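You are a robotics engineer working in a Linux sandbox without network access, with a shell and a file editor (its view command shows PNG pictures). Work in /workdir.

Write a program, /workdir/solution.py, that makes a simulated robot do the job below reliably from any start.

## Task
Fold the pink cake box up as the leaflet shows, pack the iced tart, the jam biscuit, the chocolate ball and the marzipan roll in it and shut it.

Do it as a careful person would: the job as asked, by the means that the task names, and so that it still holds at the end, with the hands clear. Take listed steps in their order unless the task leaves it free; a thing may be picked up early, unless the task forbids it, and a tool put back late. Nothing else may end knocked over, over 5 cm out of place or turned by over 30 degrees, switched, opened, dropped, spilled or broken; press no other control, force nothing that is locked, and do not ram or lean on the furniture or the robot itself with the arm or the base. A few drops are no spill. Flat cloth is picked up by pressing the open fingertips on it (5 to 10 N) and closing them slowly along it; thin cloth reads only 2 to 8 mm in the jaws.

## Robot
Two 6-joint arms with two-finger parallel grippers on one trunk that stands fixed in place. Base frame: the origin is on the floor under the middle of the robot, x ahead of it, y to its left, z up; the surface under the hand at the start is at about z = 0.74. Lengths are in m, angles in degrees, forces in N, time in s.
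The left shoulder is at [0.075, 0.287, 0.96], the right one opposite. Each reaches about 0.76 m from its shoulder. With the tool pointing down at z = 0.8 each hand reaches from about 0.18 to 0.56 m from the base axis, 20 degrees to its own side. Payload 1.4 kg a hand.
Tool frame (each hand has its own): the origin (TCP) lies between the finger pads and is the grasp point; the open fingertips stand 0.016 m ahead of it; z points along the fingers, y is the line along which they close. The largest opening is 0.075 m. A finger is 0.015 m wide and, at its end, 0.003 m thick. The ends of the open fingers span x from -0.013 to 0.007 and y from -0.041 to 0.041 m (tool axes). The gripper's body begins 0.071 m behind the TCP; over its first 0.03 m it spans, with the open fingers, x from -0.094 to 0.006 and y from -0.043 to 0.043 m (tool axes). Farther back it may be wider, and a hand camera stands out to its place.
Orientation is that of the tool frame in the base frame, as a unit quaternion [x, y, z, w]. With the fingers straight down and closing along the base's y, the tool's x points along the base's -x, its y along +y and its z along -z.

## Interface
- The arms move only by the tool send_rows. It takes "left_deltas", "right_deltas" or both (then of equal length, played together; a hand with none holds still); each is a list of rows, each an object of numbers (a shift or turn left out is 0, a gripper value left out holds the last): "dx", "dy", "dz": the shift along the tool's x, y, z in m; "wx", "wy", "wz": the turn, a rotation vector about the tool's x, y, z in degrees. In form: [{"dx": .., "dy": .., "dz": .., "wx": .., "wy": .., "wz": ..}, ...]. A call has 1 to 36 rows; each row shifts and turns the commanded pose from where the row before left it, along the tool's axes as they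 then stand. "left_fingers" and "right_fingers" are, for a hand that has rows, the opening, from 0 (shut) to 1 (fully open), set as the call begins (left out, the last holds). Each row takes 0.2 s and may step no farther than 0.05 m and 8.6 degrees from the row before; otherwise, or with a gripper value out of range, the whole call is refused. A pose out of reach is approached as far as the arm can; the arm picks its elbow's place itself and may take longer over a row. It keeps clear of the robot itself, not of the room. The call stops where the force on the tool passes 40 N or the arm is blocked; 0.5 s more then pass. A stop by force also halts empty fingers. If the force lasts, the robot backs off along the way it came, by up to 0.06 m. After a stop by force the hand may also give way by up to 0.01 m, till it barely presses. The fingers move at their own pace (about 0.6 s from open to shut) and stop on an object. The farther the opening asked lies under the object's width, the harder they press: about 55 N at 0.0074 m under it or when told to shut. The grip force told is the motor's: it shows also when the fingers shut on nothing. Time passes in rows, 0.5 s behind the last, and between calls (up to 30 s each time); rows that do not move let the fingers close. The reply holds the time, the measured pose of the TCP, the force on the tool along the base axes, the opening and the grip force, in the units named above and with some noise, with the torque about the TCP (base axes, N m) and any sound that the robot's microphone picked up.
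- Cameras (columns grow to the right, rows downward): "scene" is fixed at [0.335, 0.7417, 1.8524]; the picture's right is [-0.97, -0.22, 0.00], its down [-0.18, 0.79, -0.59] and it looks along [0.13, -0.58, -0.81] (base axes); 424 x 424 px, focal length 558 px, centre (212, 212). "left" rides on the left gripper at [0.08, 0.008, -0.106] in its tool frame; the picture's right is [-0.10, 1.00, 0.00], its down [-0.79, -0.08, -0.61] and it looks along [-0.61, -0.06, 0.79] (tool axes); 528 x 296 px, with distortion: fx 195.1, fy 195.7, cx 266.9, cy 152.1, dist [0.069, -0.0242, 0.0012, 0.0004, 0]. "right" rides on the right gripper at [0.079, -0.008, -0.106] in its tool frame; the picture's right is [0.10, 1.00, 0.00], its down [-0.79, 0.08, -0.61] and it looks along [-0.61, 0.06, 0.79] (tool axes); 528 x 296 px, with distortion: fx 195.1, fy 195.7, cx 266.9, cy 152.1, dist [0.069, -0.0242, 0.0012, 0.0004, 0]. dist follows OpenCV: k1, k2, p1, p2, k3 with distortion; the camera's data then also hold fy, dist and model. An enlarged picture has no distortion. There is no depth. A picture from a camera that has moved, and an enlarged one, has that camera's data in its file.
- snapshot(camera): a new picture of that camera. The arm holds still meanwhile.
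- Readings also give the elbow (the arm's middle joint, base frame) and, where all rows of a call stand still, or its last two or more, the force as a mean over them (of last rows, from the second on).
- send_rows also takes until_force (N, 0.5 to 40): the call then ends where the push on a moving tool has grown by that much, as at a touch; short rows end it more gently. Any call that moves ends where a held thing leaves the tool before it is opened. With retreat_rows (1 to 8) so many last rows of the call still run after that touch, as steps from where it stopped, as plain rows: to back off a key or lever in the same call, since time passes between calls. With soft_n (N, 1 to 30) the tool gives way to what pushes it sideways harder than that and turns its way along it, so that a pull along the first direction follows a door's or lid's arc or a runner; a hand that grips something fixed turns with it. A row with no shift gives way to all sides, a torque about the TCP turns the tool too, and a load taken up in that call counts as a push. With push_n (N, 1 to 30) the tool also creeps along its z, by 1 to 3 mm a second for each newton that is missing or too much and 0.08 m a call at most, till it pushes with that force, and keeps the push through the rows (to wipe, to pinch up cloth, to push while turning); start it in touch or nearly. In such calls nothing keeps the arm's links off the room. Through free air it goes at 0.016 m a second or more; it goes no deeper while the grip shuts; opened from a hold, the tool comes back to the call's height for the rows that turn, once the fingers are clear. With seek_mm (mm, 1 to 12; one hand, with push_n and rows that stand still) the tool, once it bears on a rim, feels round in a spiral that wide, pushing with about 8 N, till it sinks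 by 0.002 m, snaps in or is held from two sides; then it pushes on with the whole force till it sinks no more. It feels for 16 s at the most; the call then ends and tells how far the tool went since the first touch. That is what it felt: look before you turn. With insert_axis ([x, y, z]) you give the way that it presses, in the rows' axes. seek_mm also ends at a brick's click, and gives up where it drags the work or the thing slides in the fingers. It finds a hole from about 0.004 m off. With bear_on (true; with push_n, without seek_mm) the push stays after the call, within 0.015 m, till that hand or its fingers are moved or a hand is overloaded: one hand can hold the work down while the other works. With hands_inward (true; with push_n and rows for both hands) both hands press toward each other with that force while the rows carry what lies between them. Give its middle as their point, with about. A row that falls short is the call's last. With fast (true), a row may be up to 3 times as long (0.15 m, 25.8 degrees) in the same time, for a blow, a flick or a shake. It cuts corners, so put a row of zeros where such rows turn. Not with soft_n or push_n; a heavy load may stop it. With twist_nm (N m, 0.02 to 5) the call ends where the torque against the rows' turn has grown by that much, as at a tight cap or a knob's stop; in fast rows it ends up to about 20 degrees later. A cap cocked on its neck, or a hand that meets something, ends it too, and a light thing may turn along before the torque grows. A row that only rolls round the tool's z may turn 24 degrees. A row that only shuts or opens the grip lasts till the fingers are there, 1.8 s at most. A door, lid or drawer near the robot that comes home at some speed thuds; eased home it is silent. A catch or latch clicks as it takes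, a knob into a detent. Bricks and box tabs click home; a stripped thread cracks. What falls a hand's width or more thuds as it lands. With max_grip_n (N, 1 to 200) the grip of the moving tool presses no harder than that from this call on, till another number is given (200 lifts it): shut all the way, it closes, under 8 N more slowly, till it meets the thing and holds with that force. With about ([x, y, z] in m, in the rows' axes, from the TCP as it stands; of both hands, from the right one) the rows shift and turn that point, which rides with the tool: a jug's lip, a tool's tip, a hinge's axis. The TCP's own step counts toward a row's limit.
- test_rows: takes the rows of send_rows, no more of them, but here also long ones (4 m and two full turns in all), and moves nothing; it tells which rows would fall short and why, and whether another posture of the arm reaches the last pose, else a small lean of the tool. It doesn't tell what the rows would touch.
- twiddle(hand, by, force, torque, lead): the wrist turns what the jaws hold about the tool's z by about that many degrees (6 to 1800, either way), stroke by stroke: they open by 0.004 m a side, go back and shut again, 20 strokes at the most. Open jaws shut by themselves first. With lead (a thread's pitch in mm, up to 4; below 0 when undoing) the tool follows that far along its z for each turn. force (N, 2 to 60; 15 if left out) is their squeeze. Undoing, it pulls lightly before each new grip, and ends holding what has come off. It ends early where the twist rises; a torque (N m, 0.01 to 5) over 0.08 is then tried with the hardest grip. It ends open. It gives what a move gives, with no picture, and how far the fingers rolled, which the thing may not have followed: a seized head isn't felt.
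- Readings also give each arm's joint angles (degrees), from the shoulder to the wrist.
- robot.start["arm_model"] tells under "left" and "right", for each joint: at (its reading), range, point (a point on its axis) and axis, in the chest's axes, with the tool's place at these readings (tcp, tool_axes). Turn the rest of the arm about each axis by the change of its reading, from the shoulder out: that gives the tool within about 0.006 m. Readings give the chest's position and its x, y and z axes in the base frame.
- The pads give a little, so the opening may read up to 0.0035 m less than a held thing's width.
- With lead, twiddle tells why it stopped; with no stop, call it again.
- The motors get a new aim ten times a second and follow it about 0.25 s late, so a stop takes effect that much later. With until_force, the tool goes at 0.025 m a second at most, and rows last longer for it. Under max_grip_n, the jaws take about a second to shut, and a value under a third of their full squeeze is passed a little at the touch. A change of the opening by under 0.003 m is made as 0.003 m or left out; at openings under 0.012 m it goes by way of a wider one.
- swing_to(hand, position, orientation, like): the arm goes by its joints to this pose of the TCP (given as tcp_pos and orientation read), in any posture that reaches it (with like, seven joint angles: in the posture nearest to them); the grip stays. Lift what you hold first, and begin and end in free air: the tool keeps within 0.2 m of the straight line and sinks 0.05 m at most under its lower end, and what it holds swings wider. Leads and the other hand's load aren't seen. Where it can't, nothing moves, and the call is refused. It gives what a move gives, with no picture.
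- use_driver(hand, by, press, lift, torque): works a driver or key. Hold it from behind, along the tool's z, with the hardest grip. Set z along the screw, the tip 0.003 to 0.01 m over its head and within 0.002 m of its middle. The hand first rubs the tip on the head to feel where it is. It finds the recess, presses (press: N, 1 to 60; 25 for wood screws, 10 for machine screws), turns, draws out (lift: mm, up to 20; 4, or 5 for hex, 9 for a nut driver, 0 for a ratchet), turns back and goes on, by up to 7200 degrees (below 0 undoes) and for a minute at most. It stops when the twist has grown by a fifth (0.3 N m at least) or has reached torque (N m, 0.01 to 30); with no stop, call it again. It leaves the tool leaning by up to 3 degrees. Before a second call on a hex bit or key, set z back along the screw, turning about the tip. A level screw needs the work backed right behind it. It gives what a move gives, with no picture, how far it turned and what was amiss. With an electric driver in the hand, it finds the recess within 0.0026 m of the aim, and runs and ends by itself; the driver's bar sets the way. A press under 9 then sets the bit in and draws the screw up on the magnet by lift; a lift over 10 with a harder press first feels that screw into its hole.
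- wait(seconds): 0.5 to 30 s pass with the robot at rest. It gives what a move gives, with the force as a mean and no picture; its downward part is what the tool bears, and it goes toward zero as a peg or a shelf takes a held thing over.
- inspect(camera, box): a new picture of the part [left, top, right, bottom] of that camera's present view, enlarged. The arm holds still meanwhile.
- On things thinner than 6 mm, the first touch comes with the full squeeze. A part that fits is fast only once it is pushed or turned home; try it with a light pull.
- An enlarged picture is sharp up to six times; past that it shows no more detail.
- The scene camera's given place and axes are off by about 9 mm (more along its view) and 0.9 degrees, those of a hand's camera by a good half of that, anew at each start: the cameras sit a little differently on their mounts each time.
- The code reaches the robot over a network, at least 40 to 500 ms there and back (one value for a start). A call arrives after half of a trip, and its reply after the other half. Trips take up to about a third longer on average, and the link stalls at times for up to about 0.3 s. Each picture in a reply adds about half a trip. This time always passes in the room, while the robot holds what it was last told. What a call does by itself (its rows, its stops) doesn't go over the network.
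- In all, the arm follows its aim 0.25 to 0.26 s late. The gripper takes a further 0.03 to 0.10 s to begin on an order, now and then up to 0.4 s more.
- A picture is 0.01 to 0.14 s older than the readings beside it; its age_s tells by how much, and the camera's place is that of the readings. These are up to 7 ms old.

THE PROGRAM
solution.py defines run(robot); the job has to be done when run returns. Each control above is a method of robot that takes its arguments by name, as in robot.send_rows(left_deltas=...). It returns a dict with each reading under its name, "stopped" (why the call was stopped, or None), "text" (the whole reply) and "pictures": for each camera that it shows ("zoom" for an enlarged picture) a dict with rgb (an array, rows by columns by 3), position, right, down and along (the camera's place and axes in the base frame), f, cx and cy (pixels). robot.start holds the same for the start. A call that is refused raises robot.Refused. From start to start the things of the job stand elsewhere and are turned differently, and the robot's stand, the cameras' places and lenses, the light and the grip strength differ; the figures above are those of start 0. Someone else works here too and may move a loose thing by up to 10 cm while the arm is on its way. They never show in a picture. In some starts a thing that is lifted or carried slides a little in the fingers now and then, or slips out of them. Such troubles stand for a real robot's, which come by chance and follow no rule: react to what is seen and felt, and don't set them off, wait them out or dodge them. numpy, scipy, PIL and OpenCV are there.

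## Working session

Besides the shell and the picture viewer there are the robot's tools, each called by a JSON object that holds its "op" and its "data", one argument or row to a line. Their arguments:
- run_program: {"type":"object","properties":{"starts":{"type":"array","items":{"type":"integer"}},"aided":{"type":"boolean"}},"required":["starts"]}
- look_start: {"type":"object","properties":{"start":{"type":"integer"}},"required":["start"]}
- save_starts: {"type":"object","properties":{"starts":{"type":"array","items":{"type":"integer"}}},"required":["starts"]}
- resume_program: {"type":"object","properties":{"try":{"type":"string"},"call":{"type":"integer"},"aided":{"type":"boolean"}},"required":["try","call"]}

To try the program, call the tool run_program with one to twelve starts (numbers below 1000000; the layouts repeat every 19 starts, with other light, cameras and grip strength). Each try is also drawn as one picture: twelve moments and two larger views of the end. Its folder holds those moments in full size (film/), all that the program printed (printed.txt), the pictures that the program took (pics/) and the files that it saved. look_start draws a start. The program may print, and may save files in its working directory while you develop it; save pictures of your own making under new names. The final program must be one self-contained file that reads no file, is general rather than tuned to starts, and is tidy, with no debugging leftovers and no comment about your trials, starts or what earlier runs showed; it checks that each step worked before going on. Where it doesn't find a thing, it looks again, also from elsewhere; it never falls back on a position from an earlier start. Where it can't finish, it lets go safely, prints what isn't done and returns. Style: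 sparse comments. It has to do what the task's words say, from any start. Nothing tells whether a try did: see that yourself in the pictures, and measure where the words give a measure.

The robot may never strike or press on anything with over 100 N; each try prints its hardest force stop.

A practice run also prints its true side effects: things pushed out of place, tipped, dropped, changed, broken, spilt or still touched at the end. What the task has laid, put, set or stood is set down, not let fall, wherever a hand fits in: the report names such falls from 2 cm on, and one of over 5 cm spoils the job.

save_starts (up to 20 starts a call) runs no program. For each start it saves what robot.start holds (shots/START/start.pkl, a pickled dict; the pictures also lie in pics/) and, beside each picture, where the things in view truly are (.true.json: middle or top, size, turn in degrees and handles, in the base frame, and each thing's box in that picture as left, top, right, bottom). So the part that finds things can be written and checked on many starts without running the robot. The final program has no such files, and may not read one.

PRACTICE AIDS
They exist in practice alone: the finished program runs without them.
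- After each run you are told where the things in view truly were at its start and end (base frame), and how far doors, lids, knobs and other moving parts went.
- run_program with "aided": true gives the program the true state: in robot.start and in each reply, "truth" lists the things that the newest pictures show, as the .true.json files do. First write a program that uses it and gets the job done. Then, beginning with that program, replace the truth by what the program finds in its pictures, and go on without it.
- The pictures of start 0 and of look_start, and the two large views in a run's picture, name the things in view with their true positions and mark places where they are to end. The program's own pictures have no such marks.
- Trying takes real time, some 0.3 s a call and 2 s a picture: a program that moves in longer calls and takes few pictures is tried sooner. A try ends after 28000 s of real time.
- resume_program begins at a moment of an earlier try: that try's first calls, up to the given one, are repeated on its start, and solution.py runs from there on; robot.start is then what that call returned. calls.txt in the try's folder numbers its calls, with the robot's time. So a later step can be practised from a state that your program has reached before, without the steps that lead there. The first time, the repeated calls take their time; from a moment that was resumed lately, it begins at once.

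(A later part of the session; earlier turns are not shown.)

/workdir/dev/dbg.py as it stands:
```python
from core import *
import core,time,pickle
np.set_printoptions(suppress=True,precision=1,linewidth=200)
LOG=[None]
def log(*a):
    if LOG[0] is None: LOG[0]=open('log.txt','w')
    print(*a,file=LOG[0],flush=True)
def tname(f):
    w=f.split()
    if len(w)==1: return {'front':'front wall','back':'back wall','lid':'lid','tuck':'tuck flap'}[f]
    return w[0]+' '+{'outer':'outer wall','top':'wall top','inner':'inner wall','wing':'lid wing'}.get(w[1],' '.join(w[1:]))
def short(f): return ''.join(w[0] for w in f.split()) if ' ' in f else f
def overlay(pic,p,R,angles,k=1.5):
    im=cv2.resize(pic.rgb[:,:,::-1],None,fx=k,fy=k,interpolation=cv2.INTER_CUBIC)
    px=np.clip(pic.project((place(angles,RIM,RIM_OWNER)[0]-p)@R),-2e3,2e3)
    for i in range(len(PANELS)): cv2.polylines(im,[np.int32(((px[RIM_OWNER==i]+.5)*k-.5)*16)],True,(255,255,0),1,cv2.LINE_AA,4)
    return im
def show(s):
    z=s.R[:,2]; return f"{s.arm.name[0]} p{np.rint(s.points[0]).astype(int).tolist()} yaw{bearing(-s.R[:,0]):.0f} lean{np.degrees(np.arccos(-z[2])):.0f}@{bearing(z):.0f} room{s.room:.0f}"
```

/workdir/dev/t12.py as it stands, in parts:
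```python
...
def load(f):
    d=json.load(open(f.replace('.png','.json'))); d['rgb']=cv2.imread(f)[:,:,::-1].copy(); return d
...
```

```bash
cd /workdir; cat src/f_pack.py src/g_shut.py src/h_job.py
```

```text
# ---------------------------------------------------------------- packing; cakes are kept track of in the base frame

GRIP_HEIGHT, CAKE_GRIP = 2, 4.5
PACK_POSE = vec(335, 140, 38)
TRAY_VIEWS = ((420, -230, 80), (470, -190, 0), (330, -200, 0), (420, -120, 80), (420, -330, 70), (400, 20, 60))
Plan = namedtuple('Plan', 'room lean take give goal')


def leaning(yaw, lean):
    return hand(yaw, heading(yaw), lean)


def arm_room(arm, tip, R):
    """How far a pose in the base frame is from the joints' ends (degrees) and from the robot's body (2 mm)."""
    joints = inverse(arm.side, tip, R)
    balls, radii = arm_balls(arm.side, joints)[3:], BALL_RADII[3:]
    return min(joint_margin(joints), np.min(balls[:, 0] - radii - np.where(balls[:, 2] - radii < 905, 164, 125)) / 2)


def cake_outline(name, find):
    cake = CAKES[name]
    ends = [O] if find.axis is None else [20 * heading(find.axis), -20 * heading(find.axis)]
    return np.vstack([find.foot + end + cake.width / 2 * RING + 0.7 * cake.height * Z for end in ends])


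class Packer(Folder):
    def spot(self, name, share=1):
        return vec(*self.state[:2], FLOOR) + share * rot(Z, self.state[2]) @ vec(*CAKES[name].spot, 0)

    def inside_box(self, point):
        o, B = box_frame(self.state)
        return np.all(np.abs((point - o) @ B)[:2] < (HALF_DEPTH, HALF_WIDTH))

    def sight(self, name, picture, around, reach):
        """The best match for a cake on the tray or the table near a place, or in the box."""
        camera, others = self.right.camera(self.state), [find.foot for find in self.cakes.values()] + [O]
        finds = [Find(0, around, None)]
        for level, centre, span, doubt in ((TRAY, around, reach, 0), (TABLE, around, reach, 0.08), (FLOOR, self.state, 90, 0.08)):
            find = find_cake(picture, *camera, name, vec(*centre[:2], level), span)
            if self.inside_box(find.foot) == (level == FLOOR) and cdist([find.foot], others).min() > 25:
                finds.append(find._replace(score=find.score - doubt))
        return max(finds, key=attrgetter('score'))

    def survey_cakes(self, name):
        """Searches for the cakes from above until the one named is found."""
        for _ in TRAY_VIEWS:
            x, y, yaw = TRAY_VIEWS[self.surveys % len(TRAY_VIEWS)]
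            self.surveys += 1
            self.travel(self.right, within_reach(-1, vec(x, y, 940), leaning(yaw, -12)), 75)
            picture = self.snapshot(self.right)
            for each in CAKES:
                if each not in self.cakes and (find := self.sight(each, picture, vec(420, y + 30, TABLE), 270)).score > 0.64:
                    self.cakes[each] = find
                    self.places += [find.foot] * int(find.foot[2] == TRAY)
            if name in self.cakes:
                return
        raise Failure(f'the {name} is not to be found')

    def plan(self, name, goals, headings):
        """The lean, the goal and the headings at both ends that leave the right hand most room."""
        cake, find, (o, B) = CAKES[name], self.cakes[name], box_frame(self.state)
        card = o + np.r_[self.rim(), place(self.state[ANGLES], FACE, FACE_OWNER)[0]] @ B.T
        things = np.vstack([card[card[:, 2] > TABLE + 4]] + [cake_outline(*item) for item in self.cakes.items() if item[0] != name])

        def room(foot, yaw, lean, opening):
            R, tip = leaning(yaw, lean), foot + GRIP_HEIGHT * Z
            least = min(arm_room(self.right, tip, R), arm_room(self.right, tip + 70 * Z, R),
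                        *[2 * hand_distance((things - tip - rise * Z) @ R, opening).min() + 12 for rise in (0, 30)])
            return min(least, 12) + least / 20

        plans = []
        for lean in range(-20, 45, 4):
            yaws = range(-120, 131, 10) if find.axis is None else (find.axis, find.axis + 180)
            here, take = max((room(find.foot, yaw, lean, min(75, cake.width + 26)), yaw) for yaw in yaws)
            for goal in goals:
                there, give = max((room(goal, yaw, lean, cake.width + 4), yaw) for yaw in headings)
                plans.append(Plan(min(here, there) - abs(lean - 22) / 10, lean, take, give, goal))
        return max(plans, key=attrgetter('room'))

    def next_move(self, name):
        """Plans a cake's way into the box, or else to a handier place on the tray."""
        turns = np.arange(-30, 61, 10) if self.cakes[name].axis is None else 90
        plans = [self.plan(name, [self.spot(name)], np.atleast_1d(self.state[2] + turns))]
        if plans[0].room < 1:
            taken = [find.foot for find in self.cakes.values()]
            free = [goal for goal in self.places + [vec(*np.mean(self.places, 0)[:2], TRAY)] if cdist([goal], taken).min() > 60]
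            plans += [self.plan(name, free, range(-90, 91, 30))] if free else []
        return max(plans, key=attrgetter('room'))

    def recheck(self, name, reach, sure=0.6):
        """Looks at a cake again; tells whether it still stands about where it was thought to."""
        before = self.cakes.pop(name)
        picture = self.snapshot(self.right)
        find = find_cake(picture, *self.right.camera(self.state), name, before.foot, reach)
        if find.score < sure:
            find = max(find, self.sight(name, picture, before.foot, 120), key=attrgetter('score'))
        self.note(f'saw {find.score:.2f} {(find.foot - before.foot)} {find.axis}')
        if find.score < min(sure, 0.52):
            return False
        self.cakes[name] = find
        return np.linalg.norm(find.foot - before.foot) < reach

    def holding(self, name):
        return 0.65 * CAKES[name].width < self.right.width < CAKES[name].width + 2

    def pick(self, name, plan):
        """Takes a cake up by its sides; returns the tool's point at its foot, or None."""
        arm, cake = self.right, CAKES[name]
        corner = lower_corner(leaning(0, plan.lean))

        def aim(height, force=O):
            _, foot, axis = self.cakes[name]
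            yaw = plan.take if axis is None else plan.take + wrap(axis - plan.take, 180)
            R = leaning(yaw, plan.lean)
            return self.aim_world(arm, foot + heading(yaw) + (height - R[2] @ corner) * Z, R, force)

        self.travel(arm, aim(80), 75)
        if not self.recheck(name, 40):
            return None
        self.move(arm, aim(52), step=15)
        if not self.recheck(name, 15):
            return None
        (eye, axes), find = arm.camera(self.state), self.cakes[name]
        ray = axes.T @ (find.foot + 15 * Z - eye)
        self.move(arm, aim(52), aim(8), step=10, opening=min(75, cake.width + 26))
        self.move(arm, aim(0, -6 * Z), step=4, pause=1)
        self.feel_table(arm, corner, find.foot[2] - TABLE)
        eye, axes = arm.camera(self.state, arm.looked_from)
        middle = eye + axes @ ray * (find.foot[2] + 15 - eye[2]) / (axes[2] @ ray)
        self.cakes[name] = find._replace(foot=vec(*middle[:2], find.foot[2]))
        self.move(arm, aim(GRIP_HEIGHT), step=5, pause=1)
        self.note(f'before {self.cakes[name].foot - self.pose(arm)[0]}')
        self.move(arm, opening=0, max_grip_n=CAKE_GRIP, pause=6)
        tip, R = self.pose(arm)
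        along, offset = unit(R[:, 0] * [1, 1, 0]), self.cakes[name].foot - tip
        foot = R.T @ (np.clip(offset @ along, -2, 4) * along + offset[2] * Z)
        self.note(f'offset {offset @ along:.1f} {offset @ R[:, 1]:.1f} {offset[2]:.1f}')
        self.note(f'grip {foot}', arm)
        if self.holding(name):
            self.move(arm, aim(30), step=12)
        return foot if self.holding(name) else None

    def put(self, name, plan, foot):
        """Carries a cake over and sets it down; tells whether it stayed in the fingers till then."""
        arm, packing = self.right, self.inside_box(plan.goal)
        R = leaning(plan.give, plan.lean)
        goal = lambda share=1: self.spot(name, share) if packing else plan.goal
        aim = lambda height, share=1: self.aim_world(arm, goal(share) + height * Z, R, at=foot)
        for _ in range(3):
            above = aim(62 if packing else 40)
            self.move(arm, *self.transit(arm, above, 62 if packing else 40), step=25, swing=7)
            if not self.holding(name):
                return False
            if not packing:
                break
            if not self.look(arm):
                raise Failure('the box is lost from sight')
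            if np.linalg.norm(aim(62)[0] - above[0]) < 15:
                break
        self.move(arm, aim(62 if packing else 40), aim(30), step=8, pause=1)
        self.snapshot(arm)
        for share in (1, 0.85, 0.7):
            self.move(arm, aim(30, share), aim(-2, share), step=6, pause=1)
            self.note('down', arm, foot)
            if self.where(arm, foot)[2] < goal()[2] - TABLE + 5:
                break
        held = self.holding(name)
        self.move(arm, opening=CAKES[name].width + 4, max_grip_n=200, pause=1)
        self.move(arm, aim(85, share), step=12)
        self.move(arm, opening=75)
        self.cakes[name] = Find(1, goal(share), None if self.cakes[name].axis is None else plan.give)
        return held

    def pack_cake(self, name):
        for _ in range(7):
            if name not in self.cakes:
                self.survey_cakes(name)
            if np.linalg.norm(self.cakes[name].foot - self.spot(name)) < 21:
                return
            plan = self.next_move(name)
            self.note(f'{name} plan {np.rint(plan[:4])}')
            foot = self.pick(name, plan)
            if foot is not None and self.put(name, plan, foot):
                self.recheck(name, 14, 0.3)
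            elif self.right.width < 74:
                self.move(self.right, opening=min(75, CAKES[name].width + 20), max_grip_n=200)
                self.cakes.pop(name, None)
        raise Failure(f'the {name} does not get into the box')


# ---------------------------------------------------------------- the lid

SIDE_CLAMP = 'lid', vec(168, 72, 0), astride(-Y, X, -30)
FORK = 'lid', vec(201, -5, 7), astride(-X, -Y, -45)
SHUT_POSE = vec(420, 130, 22)


class Closer(Packer):
    def frame(self, flap, angle):
        return panel_frames(self.angles({flap: angle}))[flap]

    def in_box(self, arm):
        return self.where(arm), box_frame(self.state)[1].T @ self.pose(arm)[1]

    def other(self, arm):
        return self.left if arm is self.right else self.right

    def bend_wing(self, arm, R, turning, top):
        """Takes a wing round with the shut fingers, pushing as hard as it takes while the hand that holds the lid
        pushes back. Returns the angle reached and a function that gives both hands' commands for other angles."""
        wing, inward, holder = arm.name + ' wing', -arm.side * Y, self.other(arm)

        def pose(angle):
            (o, F), Q = self.frame(wing, angle), rot(Z, turning * angle / top) @ R
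            along = F.T @ Q[:, 2]
            behind = 4 - 12 * min(0, along[2]) / max(along @ inward, 0.45)
            return o + F @ vec(180, 113 * arm.side, -behind), Q

        def commands(angle, share, grip):
            (point, Q), force = pose(angle), share * self.frame(wing, angle)[1] @ push
            return {arm: [self.aim(arm, point, Q, force)],
                    holder: [self.aim(holder, point, grip[1], -force - 1.5 * Z, grip[1].T @ (point - grip[0]))]}

        start = min(self.angle(wing), 80) - 14
        tip, Q = pose(start)
        self.hover(arm, tip - 60 * Q[:, 2], Q)
        self.note('hover', arm)
        tip, Q = pose(start)
        self.go(arm, (tip - 50 * Q[:, 2], Q), opening=0, pause=1)
        self.go(arm, (tip, Q), step=12)
        grip, goal, push, lag = self.in_box(holder), start + 14, O, 0
        for _ in range(14):
            step = min(top - goal, np.clip((24 if goal < 85 else 15) - lag, 0, 24))
            push = push + 2 * Z * np.clip(90 - goal, 0, step) / 90
            goal += step
            self.run(commands(goal, 1, grip), step=10)
            origin, H = self.in_box(holder)
            finger = grip[0] + grip[1] @ H.T @ (self.where(arm) - origin)
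            miss = self.frame(wing, goal)[1].T @ (pose(goal)[0] - finger)
            lag = np.degrees(miss[2] / 33)
            self.note(f'goal {goal:.0f} lag {lag:.0f} dr {miss @ inward:.0f} push {push}', arm)
            if goal - lag > top - 4 or push[2] > 5:
                break
            push = push + 0.08 * (miss[2] * Z + (miss @ inward) * inward)
        return goal - lag, commands

    def fold_right_wing(self, top=148):
        arm = self.right
        angle, commands = self.bend_wing(arm, hand(45, heading(60), 65), -30, top)
        self.wait(6)
        self.note('held', arm)
        grip = self.held(*SIDE_CLAMP)
        for back, share in ((top - 20, 0.4), (top - 45, 0.1), (65, 0)):
            self.run(commands(back, share, grip))
        self.withdraw(arm, 60)
        self.move(arm, opening=75)
        self.loosen(5, 3)
        self.expect('lid', self.angle('lid'), 3)
        self.expect('right wing', 0.634 * angle - 5, 4)
        self.look(arm)
        self.note('rest', arm)

    def guide_left_wing(self):
        """Holds the wing in while the other hand lowers the lid, until the wall has taken it."""
        arm = self.left
        _, commands = self.bend_wing(arm, hand(90, heading(-75), 50), 0, 106)
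        paths = {arm: [], self.right: []}
        for lid in np.linspace(self.angle('lid'), 54, 16):
            self.expect('lid', lid, 3)
            for each, command in commands(106, 1, self.held(*FORK)).items():
                paths[each] += command
        self.run(paths, pause=1)
        self.note('guided', arm)
        self.withdraw(arm, 50)
        self.expect('left wing', 87, 1)
        self.steer_lid(self.right, FORK, 58, SHUT_POSE)
        self.right.trim()
        self.note('lowered', self.right)

    def crease_tuck(self, top=105):
        """Bends the tuck over in a firm grip while the other hand takes the lid back."""
        arm, grip = self.right, ('tuck', vec(249, -48, 0), astride(-X, -Y, -60))
        self.hover(arm, vec(20, -150, 160), hand(45, heading(60), 60))
        self.note('hover', arm)
        tip, R = self.held(*grip)
        self.go(arm, (tip - 75 * R[:, 2], R))
        self.go(arm, (tip, R), opening=50, step=15)
        self.move(arm, opening=0, max_grip_n=200)
        self.note('gripped', arm)
        start = self.angle('lid'), self.angle('tuck')

        def swing(first, last, count):
            shapes = [{'lid': lid, 'tuck': tuck} for lid, tuck in np.linspace(first, last, count)]
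            self.run({arm: [self.aim(arm, *self.held(*grip, shape)) for shape in shapes],
                      self.left: [self.aim(self.left, *self.held(*SIDE_CLAMP, shape), -1.5 * Z) for shape in shapes]})

        swing(start, (-20, top), 20)
        self.note('swung', arm)
        self.wait(6)
        self.note('held', arm)
        swing((-20, top), (-5, 60), 8)
        self.move(arm, opening=40)
        self.withdraw(arm, 70)
        self.move(arm, opening=75)
        self.loosen(5, 3)
        self.expect('lid', -5, 3)
        self.expect('tuck', 60, 4)
        self.note('rest', arm)

    def fork(self, out=0, up=0):
        """The pose astride the lid and the folded tuck; the hand doesn't follow a lid that is nearly shut."""
        F = self.frame('lid', min(self.angle('lid'), 58))[1]
        return self.on('lid', FORK[1]) + F @ vec(out, 0, -up), F @ FORK[2]

    def fork_tuck(self):
        """Comes down on the tuck with one finger while the other passes behind the lid; the tuck's spring is the grip."""
        arm = self.right
        self.hover(arm, *self.fork(88))
        self.note('hover', arm)
        along = -self.frame('lid', self.angle('lid'))[1][:, 0]
        self.go(arm, self.fork(48), opening=40, step=15, pause=1)
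        self.note('above', arm)
        for out, force in ((33, 1.5), (18, 2.5), (3, 2.5)):
            self.go(arm, self.fork(out), force=force * along, step=8)
            self.note(f'down {out}', arm)
        self.go(arm, self.fork(), force=1.5 * along, opening=17, max_grip_n=200, pause=3)
        self.expect('tuck', 150, 4)
        self.note('squeezed', arm)

    def steer_lid(self, arm, grip, lid, goal):
        """Takes the box to a pose and its lid to an angle with the hand that holds the lid."""
        start, path = np.r_[self.state[BOX], self.angle('lid')], []
        for share in np.linspace(0, 1, 5):
            *self.state[BOX], angle = start + share * (np.r_[goal, lid] - start)
            path.append(self.aim(arm, *self.held(*grip, {'lid': angle}), -1.5 * Z))
        self.move(arm, *path, step=12, swing=5, pause=1)
        self.expect('lid', lid, 4)
        self.loosen(8, 3)

    def clamp_lid(self):
        arm = self.left
        outside = lambda d: self.held('lid', SIDE_CLAMP[1] + d * vec(0.15, 1, 0) + 6 * Z, SIDE_CLAMP[2])
        self.hover(arm, *outside(85))
        self.note('hover', arm)
        self.go(arm, outside(50), outside(0), step=15)
        self.go(arm, self.held(*SIDE_CLAMP), opening=0, pause=3)
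        self.expect('left wing', 0, 1)
        self.note('clamped', arm)

    def shut_lid(self):
        arm, R = self.left, hand(-45, heading(-60), 22)
        on_lid = lambda angle, gap=0: (self.on('lid', vec(182, 55, -CARD - gap), {'lid': angle}), R)
        self.hover(arm, on_lid(60)[0] + 60 * Z, R)
        self.note('hover', arm)
        angle = 162 - self.angle('back')
        self.expect('lid', angle, 2)
        self.run({arm: [self.aim(arm, *on_lid(angle, 35))], self.right: [self.aim(self.right, *self.fork(), -Z)]}, openings={arm: 0}, step=10, pause=1)
        self.note('low', self.right)
        self.go(arm, on_lid(angle), force=-2 * Z, step=10)
        self.note('on lid', arm)
        self.go(self.right, self.fork(2, 5), opening=27, pause=1)
        self.note('opened', self.right)
        for out in (12, 24, 40):
            self.expect('lid', angle + out / 8, 2)
            self.run({arm: [self.aim(arm, *on_lid(angle + out / 8), -2 * Z)], self.right: [self.aim(self.right, *self.fork(out, 5))]}, step=8)
            self.note(f'out {out}', self.right)
        self.go(self.right, self.fork(55, 35))
        self.note('right off', self.right)
        self.go(arm, on_lid(85), force=-2 * Z, step=6)
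        self.note('85', arm)
        self.go(arm, on_lid(90), force=-6 * Z, step=6)
        self.note('90', arm)
        self.wait(8)
        self.note('held', arm)
        self.go(arm, on_lid(90), on_lid(85), on_lid(70), on_lid(50), step=6)
        self.note('up', arm)
        for flap, angle in (('lid', 91), ('tuck', 95), ('left wing', 89), ('right wing', 89)):
            self.expect(flap, angle, 2)


# ---------------------------------------------------------------- the job

class Job(Closer):
    def survey(self):
        """Searches the table for the box from above, from several places if need be."""
        for place_ in ((330, 190), (330, 330), (400, 60), (430, 220)):
            self.travel(self.left, (vec(*place_, 960), hand(0, X, -15)), 75)
            scene = Picture(self.robot.snapshot(camera='scene')['pictures']['scene'])
            self.state[:2] = 400, place_[1]
            if self.adopt(self.search(self.left, self.snapshot(self.left), 192, np.arange(-180, 180, 8), scene)):
                self.note('found', self.left)
                return
        raise Failure('the box is not to be found')

    def find_blank(self):
        self.park(self.right)
        for _ in range(4):
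            self.survey()
            goal = self.in_free_area(420, 200 if self.state[2] > -12 else 280, self.state[2])[:2]
            if np.linalg.norm(self.state[:2] - goal) < 25:
                return
            self.drag(goal)
        raise Failure('the blank does not slide into place')

    def set_box(self):
        arm, grip = self.left, (vec(-12, 88, 28), hand(0, X, 15))
        self.hover(arm, grip[0] + 60 * Z, grip[1])
        self.go(arm, grip, opening=40, step=15)
        self.move(arm, opening=0)
        self.carry(arm, (grip[0] + Z, grip[1]), PACK_POSE)
        self.move(arm, opening=40)
        self.withdraw(arm)
        self.move(arm, opening=75)
        self.look(arm)
        self.note('set', arm)
        self.park(arm)

    def pack(self):
        self.cakes, self.places, self.surveys = {}, [], 0
        for name in CAKES:
            self.pack_cake(name)
        self.park(self.right)

    def crease_lid(self):
        self.clamp_lid()
        self.steer_lid(self.left, SIDE_CLAMP, -5, vec(338, 142, 12))
        self.crease_tuck()
        self.fold_right_wing()

    def hand_over_lid(self):
        self.steer_lid(self.left, SIDE_CLAMP, 15, self.state[BOX].copy())
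        self.fork_tuck()
        self.move(self.left, opening=40)
        self.withdraw(self.left, 90)
        self.steer_lid(self.right, FORK, -3, self.state[BOX].copy())

    def close_lid(self):
        self.guide_left_wing()
        self.shut_lid()
        self.withdraw(self.left)
        self.peer(self.left, vec(-60, 60, 170), hand(0))
        self.note('end', self.left)
        for arm in self.arms:
            self.park(arm)

    STEPS = ('find_blank', 'fold_front', 'fold_back', 'fold_ears', 'fold_right_side', 'fold_left_side', 'set_box', 'pack',
             'crease_lid', 'hand_over_lid', 'close_lid')
```

```bash
cd /workdir; cat dev/harness.py; cat dev/build.py; cat wl.sh; cat sm.sh; cat lg.sh; ./wl.sh runs/072_start6 | cut -c1-220
```

```text
from dbg import *
import traceback,os,copy
class Wrap:
    def __init__(s,robot): s._r=robot; s.start=robot.start; s.Refused=robot.Refused; s.n=0; s.truth={}; s.seen=[]; s.t=0; s.lastpics={}; s.eat(robot.start)
    def eat(s,r):
        if 'truth' in r:
            s.seen=[t['name'].replace('pink cake box ','') for t in r['truth']]
            for n,t in zip(s.seen,r['truth']): s.truth[n]=t
        if 'right' in r.get('pictures',{}): s.lastpic=r['pictures']['right']
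        s.lastpics.update(r.get('pictures',{}))
        s.t=r.get('t',s.t); s.reply=r; return r
    def __getattr__(s,k):
        f=getattr(s._r,k)
        def g(**kw):
            s.n+=1; r=s.eat(f(**kw))
            if k not in('snapshot','inspect'):
                ex=[l[:210] for l in r['text'].split('\n') if not l.startswith(('left_','right_','t:','chest','left joints','right joints','stops so','stopped: None','stopped: no'))]
                if ex: log('  #',s.n,ex,*([repr(r['stopped'])[:60]] if r['stopped'] else []))
            return r
        return g
def dev(Base):
    class Dev(Base):
        verbose=True
        def note(s,tag,arm=None,at=O):
            if not s.verbose: return
            r=s.robot
            if arm is not None and r.truth and s.last!=r.n: r.snapshot(camera=arm.name)
            a=' '.join(f"{short(f)}={r.truth[tname(f)]['now']:.0f}({s.angle(f):.0f})" for f in FLAPS if tname(f) in r.seen and (abs(r.truth[tname(f)]['now'])>2 or abs(s.angle(f))>2) and not (abs(s.angle(f)-89)<2.5 and abs(r.truth[tname(f)]['now']-89.5)<3))
            b=r.truth.get('pink cake box')
            log(f'{r.n} {r.t:.0f}s {tag}',*([arm.name[0],s.where(arm,at),'f',s.push(arm),f'w{arm.width:.0f}',*(['e',arm.strain()] if s.errs else [])] if arm else []),'|',a,'|',*([np.array([b['centre'][0]*1e3,b['centre'][1]*1e3,wrap(b['yaw']+90)]).astype(int),f"tilt{b['tilt']}"*(b['tilt']>0)] if b else []),np.rint(s.state[BOX]).astype(int))
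        last=-1; errs=False; clicks=0
        def judge(s,arm,pic,*a):
            p0=s.where(arm); before=copy.deepcopy({k:v for k,v in s.__dict__.items() if k in('state','covariance','left','right','arms','fixed')})
            t0=time.process_time(); ok=Base.judge(s,arm,pic,*a); r=s.robot; s.last=r.n; d=np.linalg.norm(s.where(arm)-p0); b=s.best
            T={f:r.truth[tname(f)]['now'] for f in FLAPS if tname(f) in r.seen}
            off=[f"{short(f)}={T[f]:.0f}({s.angle(f):.0f})" for f in T if abs(T[f]-s.angle(f))>7]
            if not ok or d>10 or b.inliers<45 or b.spill>0.015 or b.surprise>30 or off: log(f'  look#{r.n} {arm.name[0]} ok={ok} shift {d:.0f} n{b.inliers} sp{b.spill:.3f} bare{b.bare:.2f} su{b.surprise:.0f} {time.process_time()-t0:.1f}s',*off)
            os.makedirs('ov',exist_ok=True); cv2.imwrite(f'ov/{r.n:03d}.jpg',overlay(pic,*s.view(arm,b.state),b.state[ANGLES]))
            pickle.dump((before,arm.name,r.lastpics[arm.name],a,T),open(f'ov/{r.n:03d}.pkl','wb'))
            return ok
        def snapshot(s,arm):
            s.pic=Base.snapshot(s,arm)
            if arm is s.right and s.step=='pack':
                T=s.robot.truth; s.shots.append(dict(n=s.robot.n,known=dict(s.cakes),state=s.state[:3].copy(),data=s.robot.lastpic,cam=arm.camera(s.state),pose=s.pose(arm),w=arm.width,truth={n:T[n] for n in CAKES if n in s.robot.seen},by=traceback.extract_stack()[-2].name))
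                pickle.dump(s.shots,open('cakes.pkl','wb'))
            return s.pic
        step=None
        def ck(s,name):
            d={k:v for k,v in s.__dict__.items() if k not in('robot','pic','sight','shots','best')}
            pickle.dump((d,s.robot.n,s.robot.truth),open(f'ck_{name}.pkl','wb')); log(f'== ck {name} call {s.robot.n} t {s.robot.t}')
        def film(s,size=450,p=None):
            c=s.scene0; d=(box_frame(s.state)[0]+[0,0,50] if p is None else p)-c.position; u,v=c.project(d@c.axes); r=c.focal[0]*size/2/(d@c.axes[:,2])
            u,v=np.clip([u,v],r,424-r); z=s.robot.inspect(camera='scene',box=[float(x) for x in(u-r,v-r,u+r,v+r)])['pictures']['zoom']
            os.makedirs('ov',exist_ok=True); cv2.imwrite(f'ov/{s.robot.n:03d}z.jpg',z['rgb'][:,:,::-1])
        def zoom(s,arm,at=O,r=45):
            p,A=arm.camera_mount(s.state); u,v=s.pic0.project((at-p)@A)
            u,v=np.clip(u,r,528-r),np.clip(v,r,296-r); z=s.robot.inspect(camera=arm.name,box=[float(x) for x in(u-r,v-r,u+r,v+r)])['pictures']['zoom']
            os.makedirs('ov',exist_ok=True); cv2.imwrite(f'ov/{s.robot.n:03d}h.jpg',z['rgb'][:,:,::-1])
        def peek(s,arm,point,r=30,flat=None):
            p,A=s.view(arm); u,v=s.pic0.project((point-p)@A)
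            u,v=np.clip(u,r,528-r),np.clip(v,r,296-r); z=s.robot.inspect(camera=arm.name,box=[float(x) for x in(u-r,v-r,u+r,v+r)])['pictures']['zoom']
            os.makedirs('ov',exist_ok=True); cv2.imwrite(f'ov/{s.robot.n:03d}p.jpg',z['rgb'][:,:,::-1])
            if flat:
                zp=Picture(z); wide=s.pic; A2=A@(wide.axes.T@zp.axes); k=12
                gu,gv=np.meshgrid(np.arange(-flat*k,flat*k)/k,np.arange(-15*k,15*k)/k)
                P=np.stack([point[0]+gu,point[1]-gv,0*gu+point[2]],-1); px=zp.project((P-p)@A2).astype(np.float32)
                im=cv2.remap(z['rgb'][:,:,::-1],px[...,0],px[...,1],cv2.INTER_LINEAR)
                for m in range(-14,15,2): cv2.line(im,(0,(15-m)*k),(10+10*(m%10==0),(15-m)*k),(255,0,0))
                for m in range(-flat,flat,2): cv2.line(im,((flat+m)*k,0),((flat+m)*k,10+10*(m%10==0)),(255,0,0))
                cv2.imwrite(f'ov/{s.robot.n:03d}f.jpg',im)
        pic0=Picture(pickle.load(open('/workdir/shots/0/start.pkl','rb'))['pictures']['left'])
    def make(robot,ck=None):
        w=Wrap(robot)
        if ck is None:
            g=Dev(w); g.scene0=Picture(robot.start['pictures']['scene']); return g
        g=Dev.__new__(Dev); d,w.n,w.truth=pickle.load(open(ck,'rb')); g.__dict__.update(d); g.robot=w
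        for a in g.arms:
            if not hasattr(a,'sent'): a.sent=a.command; a.sag=np.zeros(6); a.drag=np.zeros(6)
        return g
    return make
def guard(f):
    def run(robot):
        try: f(robot)
        except Exception: log(traceback.format_exc()[-700:])
    return run
def drive(robot,ck=None,until=None,cls=None):
    g=dev(cls or Job)(robot,ck); g.shots=[]
    first=0 if ck is None else Job.STEPS.index(os.path.basename(ck)[3:-4])+1
    for step in Job.STEPS[first:]:
        g.step=step
        try: getattr(g,step)()
        except Exception:
            log(traceback.format_exc()[-500:]); print('FAILED in',step); g.film(); return g
        if step=='pack' and g.robot.truth:
            T=g.robot.truth; b=T['pink cake box']; B=rot(Z,b['yaw']+90)
            log('  ',*[f"{n[:5]} {(np.array(T[n]['centre'])-b['centre'])*1e3@B} t{T[n]['tilt']}" for n in CAKES])
        g.ck(step)
        if step==until: break
    return g
import glob
open('/workdir/dev/core.py','w').write(''.join(open(f).read() for f in sorted(glob.glob('/workdir/src/*.py'))))
#!/bin/bash
sed -n '/ 180 /,$p' /workdir/runs/$1/log.txt | sed -E 's/(lid|lw|rw|back|tuck|[lr][fb]e)=[-0-9]*\([-0-9]*\) //g; s/\([-0-9]*\)//g' | cut -d'|' -f1,2 | grep -v -e '^  File' -e '^   ' -e Traceback| tr -s ' ' | cut -c1-${2:-150}
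#!/bin/bash
# short summary of the runs with a number
for d in /workdir/runs/$1_*; do echo "=== $(basename $d): $(grep '== ck' $d/log.txt | tail -1) $(grep -h FAILED $d/printed.txt)"; grep -e '  #' -e 'ok=False' -e 'Failure' -e 'Error' -e 'iced  ' -e RETRY $d/log.txt | grep -v -e 'click' -e 'raise ' | cut -c1-${2:-170} | head -${3:-8}; grep ' end l' $d/log.txt | cut -d'|' -f2-; done
#!/bin/bash
# last N run logs
for d in $(ls /workdir/runs | tail -${1:-1}); do echo "=== $d"; cat /workdir/runs/$d/log.txt | cut -c1-${2:-260}; donesed: can't read /workdir/runs/runs/072_start6/log.txt: No such file or directory
```

```bash
cd /workdir; ./wl.sh 072_start6 220; ./wl.sh 071_start6 200 | head -60; ls runs | tail -20
```

```text
267 441s 180 r [ -1.5 -72.5 50.5] f [ 0.3 0.5 -1.7] w48 | front=84 ro=90 rt=69 ri=14 
269 443s fork 200 r [ -1.8 -75.4 38.3] f [ 0.3 0.1 -3. ] w44 | front=84 ro=87 rt=81 ri=29 
271 444s fork 220 r [ -1.7 -78.3 27.8] f [ 0. -0.6 -2.3] w38 | front=84 ro=88 rt=84 ri=47 
273 446s fork 240 r [ -1.9 -81.1 20.9] f [-0.2 -0.9 -1.9] w25 | front=84 ro=88 rt=84 ri=68 
276 449s squeezed r [ -5.4 -86.1 17.8] f [-0.6 0.6 -1.6] w6 | front=84 ro=90 rt=72 ri=108 
279 455s slid r [ -7.8 -87.2 0. ] f [ -0.8 -0.1 -10.4] w6 | front=84 ro=90 rt=76 ri=105 
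283 459s squeezed r [-10.5 -86.9 22. ] f [ 0.3 1. -1.4] w6 | front=84 ro=90 rt=75 ri=105 
286 465s slid r [-11.8 -87.8 -0. ] f [ -0.4 -0.2 -10.5] w6 | front=84 ro=90 rt=79 ri=102 
290 470s squeezed r [ -9.5 -86.6 6.5] f [-0.3 -0.2 0.6] w6 | front=84 ro=90 rt=78 ri=102 
293 476s slid r [-11.2 -87.6 0.1] f [ -0.2 -0.1 -10.8] w6 | front=84 ro=90 rt=79 ri=101 
297 480s squeezed r [-10.8 -86.8 17.7] f [ 0.2 0.6 -0.7] w6 | front=84 ro=90 rt=79 ri=102 
300 486s slid r [-12.1 -87.5 -0.1] f [ -0.3 -0.2 -10.6] w6 | front=84 ro=90 rt=81 ri=100 
304 490s squeezed r [-10. -86.4 4.5] f [ 0. 0.3 -0.1] w6 | front=84 ro=90 rt=80 ri=100 
307 496s slid r [-11.5 -87.3 -0. ] f [ -0.3 -0. -10.7] w6 | front=84 ro=90 rt=81 ri=100 
311 501s squeezed r [-10.5 -86.4 22.8] f [ 0.1 0.5 -0.6] w6 | front=84 ro=90 rt=80 ri=100 
314 507s slid r [-11.3 -87.7 0.1] f [ -0.2 0.2 -11.1] w6 | front=84 ro=90 rt=83 ri=98 
core.Failure: the right tabs do not click

262 432s 180 r [ -6.7 -72.8 53.4] f [ 0.5 0.3 -2.2] w48 | ro=90 rt=63 ri=14 
264 434s fork 200 r [ -7. -76.2 43.1] f [ 0.4 0.1 -3.8] w44 | ro=85 rt=78 ri=26 
266 435s fork 220 r [ -7. -78.2 33.9] f [ 0.8 0.1 -4.2] w37 | ro=86 rt=66 ri=58 
268 437s fork 240 r [ -5.6 -80.7 25.9] f [ 0.5 -0.4 -3.5] w25 | ro=88 rt=61 ri=87 
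271 441s squeezed g12.8 w6.1 F[-2.0, -2.9, 0.2] r [-11.3 -85.9 22.2] f [-0.7 0.2 -0.8] w6 | ro=90 rt=64 ri=116 
273 444s half g12.9 w6.1 F[1.6, 1.1, 7.1] r [-11.7 -86.8 20.1] f [-1.2 -0.6 -5.6] w6 | ro=90 rt=64 ri=116 
275 447s full g10.1 w6.1 F[-0.1, -0.2, 13.6] r [-12.9 -87.3 17.2] f [ -0.9 -0.5 -12.8] w6 | ro=90 rt=65 ri=115 
277 449s slid g9.8 w6.1 F[-0.1, -0.5, 12.9] r [-13.9 -86.3 -0.2] f [ -0.6 -0.3 -13.2] w6 | ro=90 rt=68 ri=112 
279 451s open r [-10.6 -84. 8.6] f [-0.3 -0. -0.8] w17 | ro=90 rt=65 ri=107 
282 455s squeezed g12.0 w6.1 F[-2.1, -1.7, 0.6] r [-12.1 -84.7 21.6] f [-0. 0.7 -1.9] w6 | ro=90 rt=62 ri=118 
284 458s half g10.8 w6.1 F[-0.6, -0.7, 8.8] r [-12.5 -85.9 19. ] f [-0.6 -0. -8.9] w6 | ro=90 rt=62 ri=118 
286 461s full g12.0 w6.1 F[0.2, 1.2, 16.3] r [-15.6 -86.4 9.6] f [ -1.2 -0.9 -15.8] w6 | ro=90 rt=66 ri=114 
288 463s slid g12.0 w6.1 F[-0.6, -1.1, 17.0] r [-16. -85.7 -2.5] f [ -0.5 -0.4 -17.7] w6 | ro=90 rt=68 ri=112 
290 465s open r [ -9.8 -79. 17.2] f [ 0.4 0.8 -3.8] w17 | ro=90 rt=62 ri=103 
293 468s squeezed g12.0 w6.1 F[2.3, 1.4, 0.6] r [-11.6 -83.5 12.5] f [-0.6 0.1 -0.9] w6 | ro=90 rt=63 ri=117 
295 471s half g11.8 w6.1 F[1.6, 0.3, 9.9] r [-13.1 -83.9 10.3] f [-0.7 -0. -8.9] w6 | ro=90 rt=63 ri=117 
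297 474s full g12.5 w6.1 F[0.2, 1.7, 16.0] r [-14.3 -85.9 -0. ] f [ -1.1 -0.8 -15.9] w6 | ro=90 rt=66 ri=114 
299 476s slid g12.1 w6.1 F[-0.9, -1.4, 17.8] r [-14.5 -85.4 -2.6] f [ -0.6 -0.3 -17.7] w6 | ro=90 rt=68 ri=113 
301 478s open r [ -9.6 -79.4 9.5] f [-0.1 0.2 -1.4] w17 | ro=90 rt=63 ri=104 
304 481s squeezed g16.5 w5.8 F[-1.5, -2.2, 1.0] r [-12.3 -83. 22. ] f [ 0.1 1. -2.3] w6 | ro=90 rt=62 ri=118 
306 484s half g16.9 w5.8 F[-0.1, -1.2, 10.9] r [-13.4 -83.9 19.3] f [ -0.4 0.1 -10.2] w6 | ro=90 rt=61 ri=118 
308 488s full g17.3 w5.9 F[0.1, 0.4, 19.8] r [-15.8 -84.3 16.3] f [ -0.8 -0.4 -19.8] w6 | ro=90 rt=62 ri=118 
310 490s slid g18.2 w6.1 F[-0.7, -2.3, 22.2] r [-15.7 -83.8 7.8] f [ 0.3 0.9 -23.5] w6 | ro=90 rt=64 ri=116 
 # 311 ['stopped in row 2 (right hand): the force on the tool passed its limit at 40 N (the readings are from after the stop); the commanded pose is now the measured one']
312 491s open r [-13.3 -83.5 2.9] f [-0.3 -0.1 -1.3] w17 | ro=90 rt=63 ri=111 
315 495s squeezed g11.2 w6.1 F[1.3, 1.7, -0.5] r [-19.2 -87.5 29.8] f [0.5 0.3 0.9] w6 | ro=90 rt=63 ri=117 
317 499s half g11.0 w6.1 F[0.1, -0.1, 9.3] r [-20.2 -88.2 23.8] f [ 0. -0.6 -8. ] w6 | ro=90 rt=63 ri=117 
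319 502s full g12.2 w6.2 F[-0.3, 0.1, 15.4] r [-22.9 -90.1 10.3] f [ -0.9 -1.8 -13.6] w6 | front=84 ro=90 rt=70 ri=111 
321 504s slid g12.4 w6.1 F[-1.1, 2.0, 18.3] r [-23.6 -89.6 -3.3] f [ 0.1 -0.8 -17.5] w6 | front=84 ro=90 rt=72 ri=108 
323 506s open r [-14.6 -85.6 12.3] f [ 0.3 -0. -1.8] w17 | front=84 ro=89 rt=62 ri=104 
326 510s squeezed g6.0 w6.2 F[-5.2, -8.8, 0.3] r [-21.1 -88.9 28.8] f [ 0.3 -0.1 0.8] w6 | ro=90 rt=63 ri=117 
328 513s half g6.1 w6.2 F[2.0, 3.7, 5.3] r [-20.6 -89.2 26.2] f [ 0.1 -0.5 -2.7] w6 | ro=90 rt=63 ri=116 
330 515s full g4.4 w6.4 F[-1.7, -1.0, 6.8] r [-21.3 -89.9 22.9] f [ 0.1 -0.7 -5.9] w6 | ro=90 rt=65 ri=115 
332 518s slid g4.6 w6.4 F[-0.2, 0.2, 7.7] r [-21.8 -89.6 2.1] f [ 0.6 -0.2 -7.4] w6 | front=84 ro=90 rt=71 ri=109 
334 519s open r [-16.4 -87.2 6.9] f [ 0.5 0.1 -0.8] w17 | front=84 ro=89 rt=62 ri=106 
core.Failure: stop

061_start0
061_start13
062_start0
062_start13
063_start0
063_start13
064_start0
064_start13
065_start0
066_start0
067_start0
068_start0
069_start0
070_start1
070_start13
070_start2
070_start6
070_start9
071_start6
072_start6
```

View /workdir/start0/pics/000_scene.png

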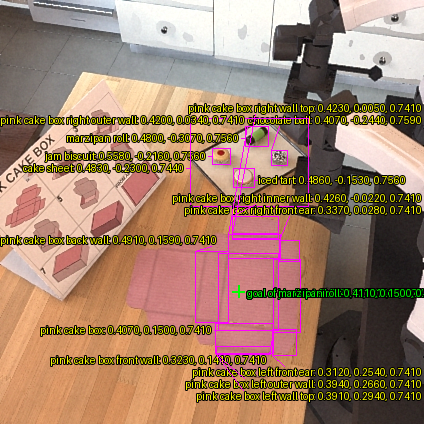

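```bash
cd /workdir; for r in 064_start0 064_start13 063_start0 070_start2 070_start9; do echo "== $r"; ./wl.sh $r 130 | grep -e ' 180 ' -e fork -e squeezed -e slid -e click -e hard | head -16; done
```

```text
== 064_start0
249 443s 180 r [ 1. -73.7 51.7] f [ 0.5 0.5 -2.4] w48 | ro=86 rt=71 ri=13 
251 446s fork 200 r [ -0.7 -75.5 40. ] f [-0.2 -0.4 -2.9] w44 | ro=86 rt=70 ri=36 
253 447s fork 220 r [ -0.7 -79.7 28.5] f [-0.1 -0.4 -2.6] w37 | ro=88 rt=68 ri=64 
255 449s fork 240 r [ -0.6 -81.9 23.2] f [-0.2 -0.6 -2.6] w24 | ro=88 rt=67 ri=82 
258 453s squeezed r [ -6.9 -85.4 18.9] f [ 0.3 0.8 -3.1] w6 | ro=90 rt=71 ri=109 
261 458s slid r [ -8.7 -86.1 7.5] f [ -0.5 -0. -12.2] w6 | ro=90 rt=81 ri=100 
265 463s squeezed r [ -8.6 -86.3 23.1] f [-0.7 -0.3 -0.8] w6 | ro=90 rt=78 ri=102 
 # 267 ['heard: click, click']
268 469s slid r [-10.2 -87.3 1.6] f [ -0.8 -0.4 -10.5] w6 | ro=90 rt=89 ri=91 
296 521s 180 l [-3.4 77.3 43.5] f [ 0.2 -0.1 -0.7] w48 | lo=77 lt=90 li=13 
298 523s fork 200 l [-3.5 78.3 39.4] f [ 1.2 -0.4 -6.8] w44 | lo=77 lt=61 li=55 
300 525s fork 220 l [-3.9 77.1 30. ] f [ 1.1 1. -6.4] w37 | lo=84 lt=44 li=87 
302 527s fork 240 l [-8.3 85.4 15. ] f [-0.2 0.7 0.9] w24 | lo=89 lt=79 li=87 
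305 530s squeezed l [-9.5 85.8 15.1] f [ 0.1 -0.1 -0.2] w6 | lo=90 lt=73 li=107 
 # 307 ['heard: click, click']
308 534s slid l [-12.3 86.1 1.3] f [-0.3 0.1 -8.7] w6 | lo=90 lt=89 li=92 
== 064_start13
== 063_start0
== 070_start2
280 489s 180 r [ -2.4 -74.7 47. ] f [ 0.5 0.9 -1.4] w48 | ro=90 rt=72 ri=18 
282 491s fork 200 r [ -2.8 -76.3 37.7] f [ 0.4 0.4 -3.1] w44 | ro=90 rt=68 ri=43 
284 493s fork 220 r [ -2.5 -75.8 28.5] f [ 0.3 -0.3 -2.6] w38 | ro=90 rt=67 ri=62 
286 494s fork 240 r [ -2.5 -80. 19.5] f [ 0.3 -0.4 -2.3] w25 | ro=90 rt=66 ri=86 
289 498s squeezed r [ -5.6 -87. 15.8] f [-0.9 0.4 -0.5] w6 | ro=90 rt=68 ri=112 
292 503s slid r [ -9.1 -87.6 -0.2] f [ -0.6 0.6 -10.7] w6 | ro=90 rt=68 ri=112 
296 509s squeezed r [ -9.7 -87.3 21.8] f [-0.1 0.6 -0.4] w6 | ro=90 rt=60 ri=120 
299 515s slid r [-12.1 -88.2 -0.2] f [ -0.3 0.5 -10.7] w6 | ro=90 rt=62 ri=118 
303 519s squeezed r [ -9.9 -87.2 7.9] f [ 0. 0.5 -0.6] w6 | ro=90 rt=58 ri=121 
306 525s slid r [-11.8 -87.6 -0.2] f [ 0. 1. -11.4] w6 | ro=90 rt=59 ri=121 
310 530s squeezed r [ -9.8 -87.1 21.6] f [ 0.1 0.7 -0.9] w6 | ro=90 rt=55 ri=124 
313 537s slid r [-12.1 -87.6 -0.6] f [ 0.2 0.8 -11.3] w6 | ro=90 rt=58 ri=122 
317 541s squeezed r [ -8.8 -87.4 5.3] f [ 0.1 0.5 -0.4] w6 | ro=90 rt=56 ri=123 
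320 547s slid r [-12.2 -87.3 -0.3] f [ 0. 0.9 -11.3] w6 | ro=90 rt=57 ri=123 
324 552s squeezed r [-10.5 -86.5 21.7] f [ 0.3 1. -1.5] w6 | ro=90 rt=54 ri=125 
327 558s slid r [-12.5 -87.1 -0.1] f [ 0.2 1. -11.5] w6 | ro=90 rt=58 ri=121 
== 070_start9
239 482s 180 r [ -1.7 -71.7 48.3] f [ 0.5 0.4 -1.4] w48 | ro=88 rt=71 ri=16 
241 484s fork 200 r [ -2.9 -73.6 38.8] f [ 0.4 -0. -3.1] w44 | ro=88 rt=70 ri=38 
243 487s fork 220 r [ -1.3 -77.5 29.7] f [ 0.2 0.1 -3.1] w36 | ro=88 rt=67 ri=62 
245 489s fork 240 r [ -1.5 -80.2 23. ] f [ 0.3 -0.3 -3. ] w26 | ro=89 rt=66 ri=82 
248 494s squeezed r [ -5.8 -85.5 16.9] f [-0.5 0.7 -1.2] w6 | ro=90 rt=66 ri=114 
251 500s slid r [ -8.6 -86.1 2.6] f [ -0.6 1.3 -11.7] w6 | ro=90 rt=67 ri=113 
255 506s squeezed r [-10. -85.3 22.5] f [-0.3 0.7 -0.7] w6 | ro=90 rt=59 ri=121 
258 513s slid r [-11. -86. 1.7] f [ 0. 1.5 -12.3] w6 | ro=90 rt=63 ri=117 
262 518s squeezed r [ -9.6 -85.3 9.7] f [-0.3 0.2 -0.2] w6 | ro=90 rt=59 ri=121 
265 525s slid r [-11.5 -86.1 0.6] f [ -0.3 0.8 -11.1] w6 | ro=90 rt=61 ri=119 
269 531s squeezed r [-10.3 -85.7 22.1] f [-0.2 -0.1 0.5] w6 | ro=90 rt=56 ri=124 
272 538s slid r [-12.6 -85.8 3.4] f [ -0.3 1. -11.8] w6 | ro=90 rt=60 ri=120 
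276 544s squeezed r [-10.2 -85.2 4. ] f [-0.1 0.1 -0.3] w6 | ro=90 rt=57 ri=123 
279 550s slid r [-12.6 -86.2 -0.8] f [ -0.4 0.7 -10.7] w6 | ro=90 rt=59 ri=121 
283 556s squeezed r [ -9.6 -85. 21.8] f [-0. 0.2 -0.6] w5 | ro=90 rt=55 ri=124 
286 563s slid r [-12. -85.5 3.9] f [ -0.1 1.3 -12.2] w6 | ro=90 rt=60 ri=120 
```

```bash
cd /workdir; python3 - <<'E'
import pickle
d,n,T=pickle.load(open('runs/070_start6/ck_fold_ears.pkl','rb'))
for k,v in T.items():
    if 'right' in k or k=='pink cake box' or 'front' in k: print(k,{a:b for a,b in v.items() if a not in('name','box','boxes')})
E
ls runs/072_start6 runs/072_start6/ov | head -60
```

```text
runs/072_start6:
calls.txt
film
film.png
log.txt
ov
pics
printed.txt
solution.py

runs/072_start6/ov:
232.jpg
232.pkl
234.jpg
234.pkl
241.jpg
241.pkl
250.jpg
250.pkl
253.jpg
253.pkl
261.jpg
261.pkl
317z.jpgTraceback (most recent call last):
  File "<stdin>", line 2, in <module>
ModuleNotFoundError: No module named 'core'
```

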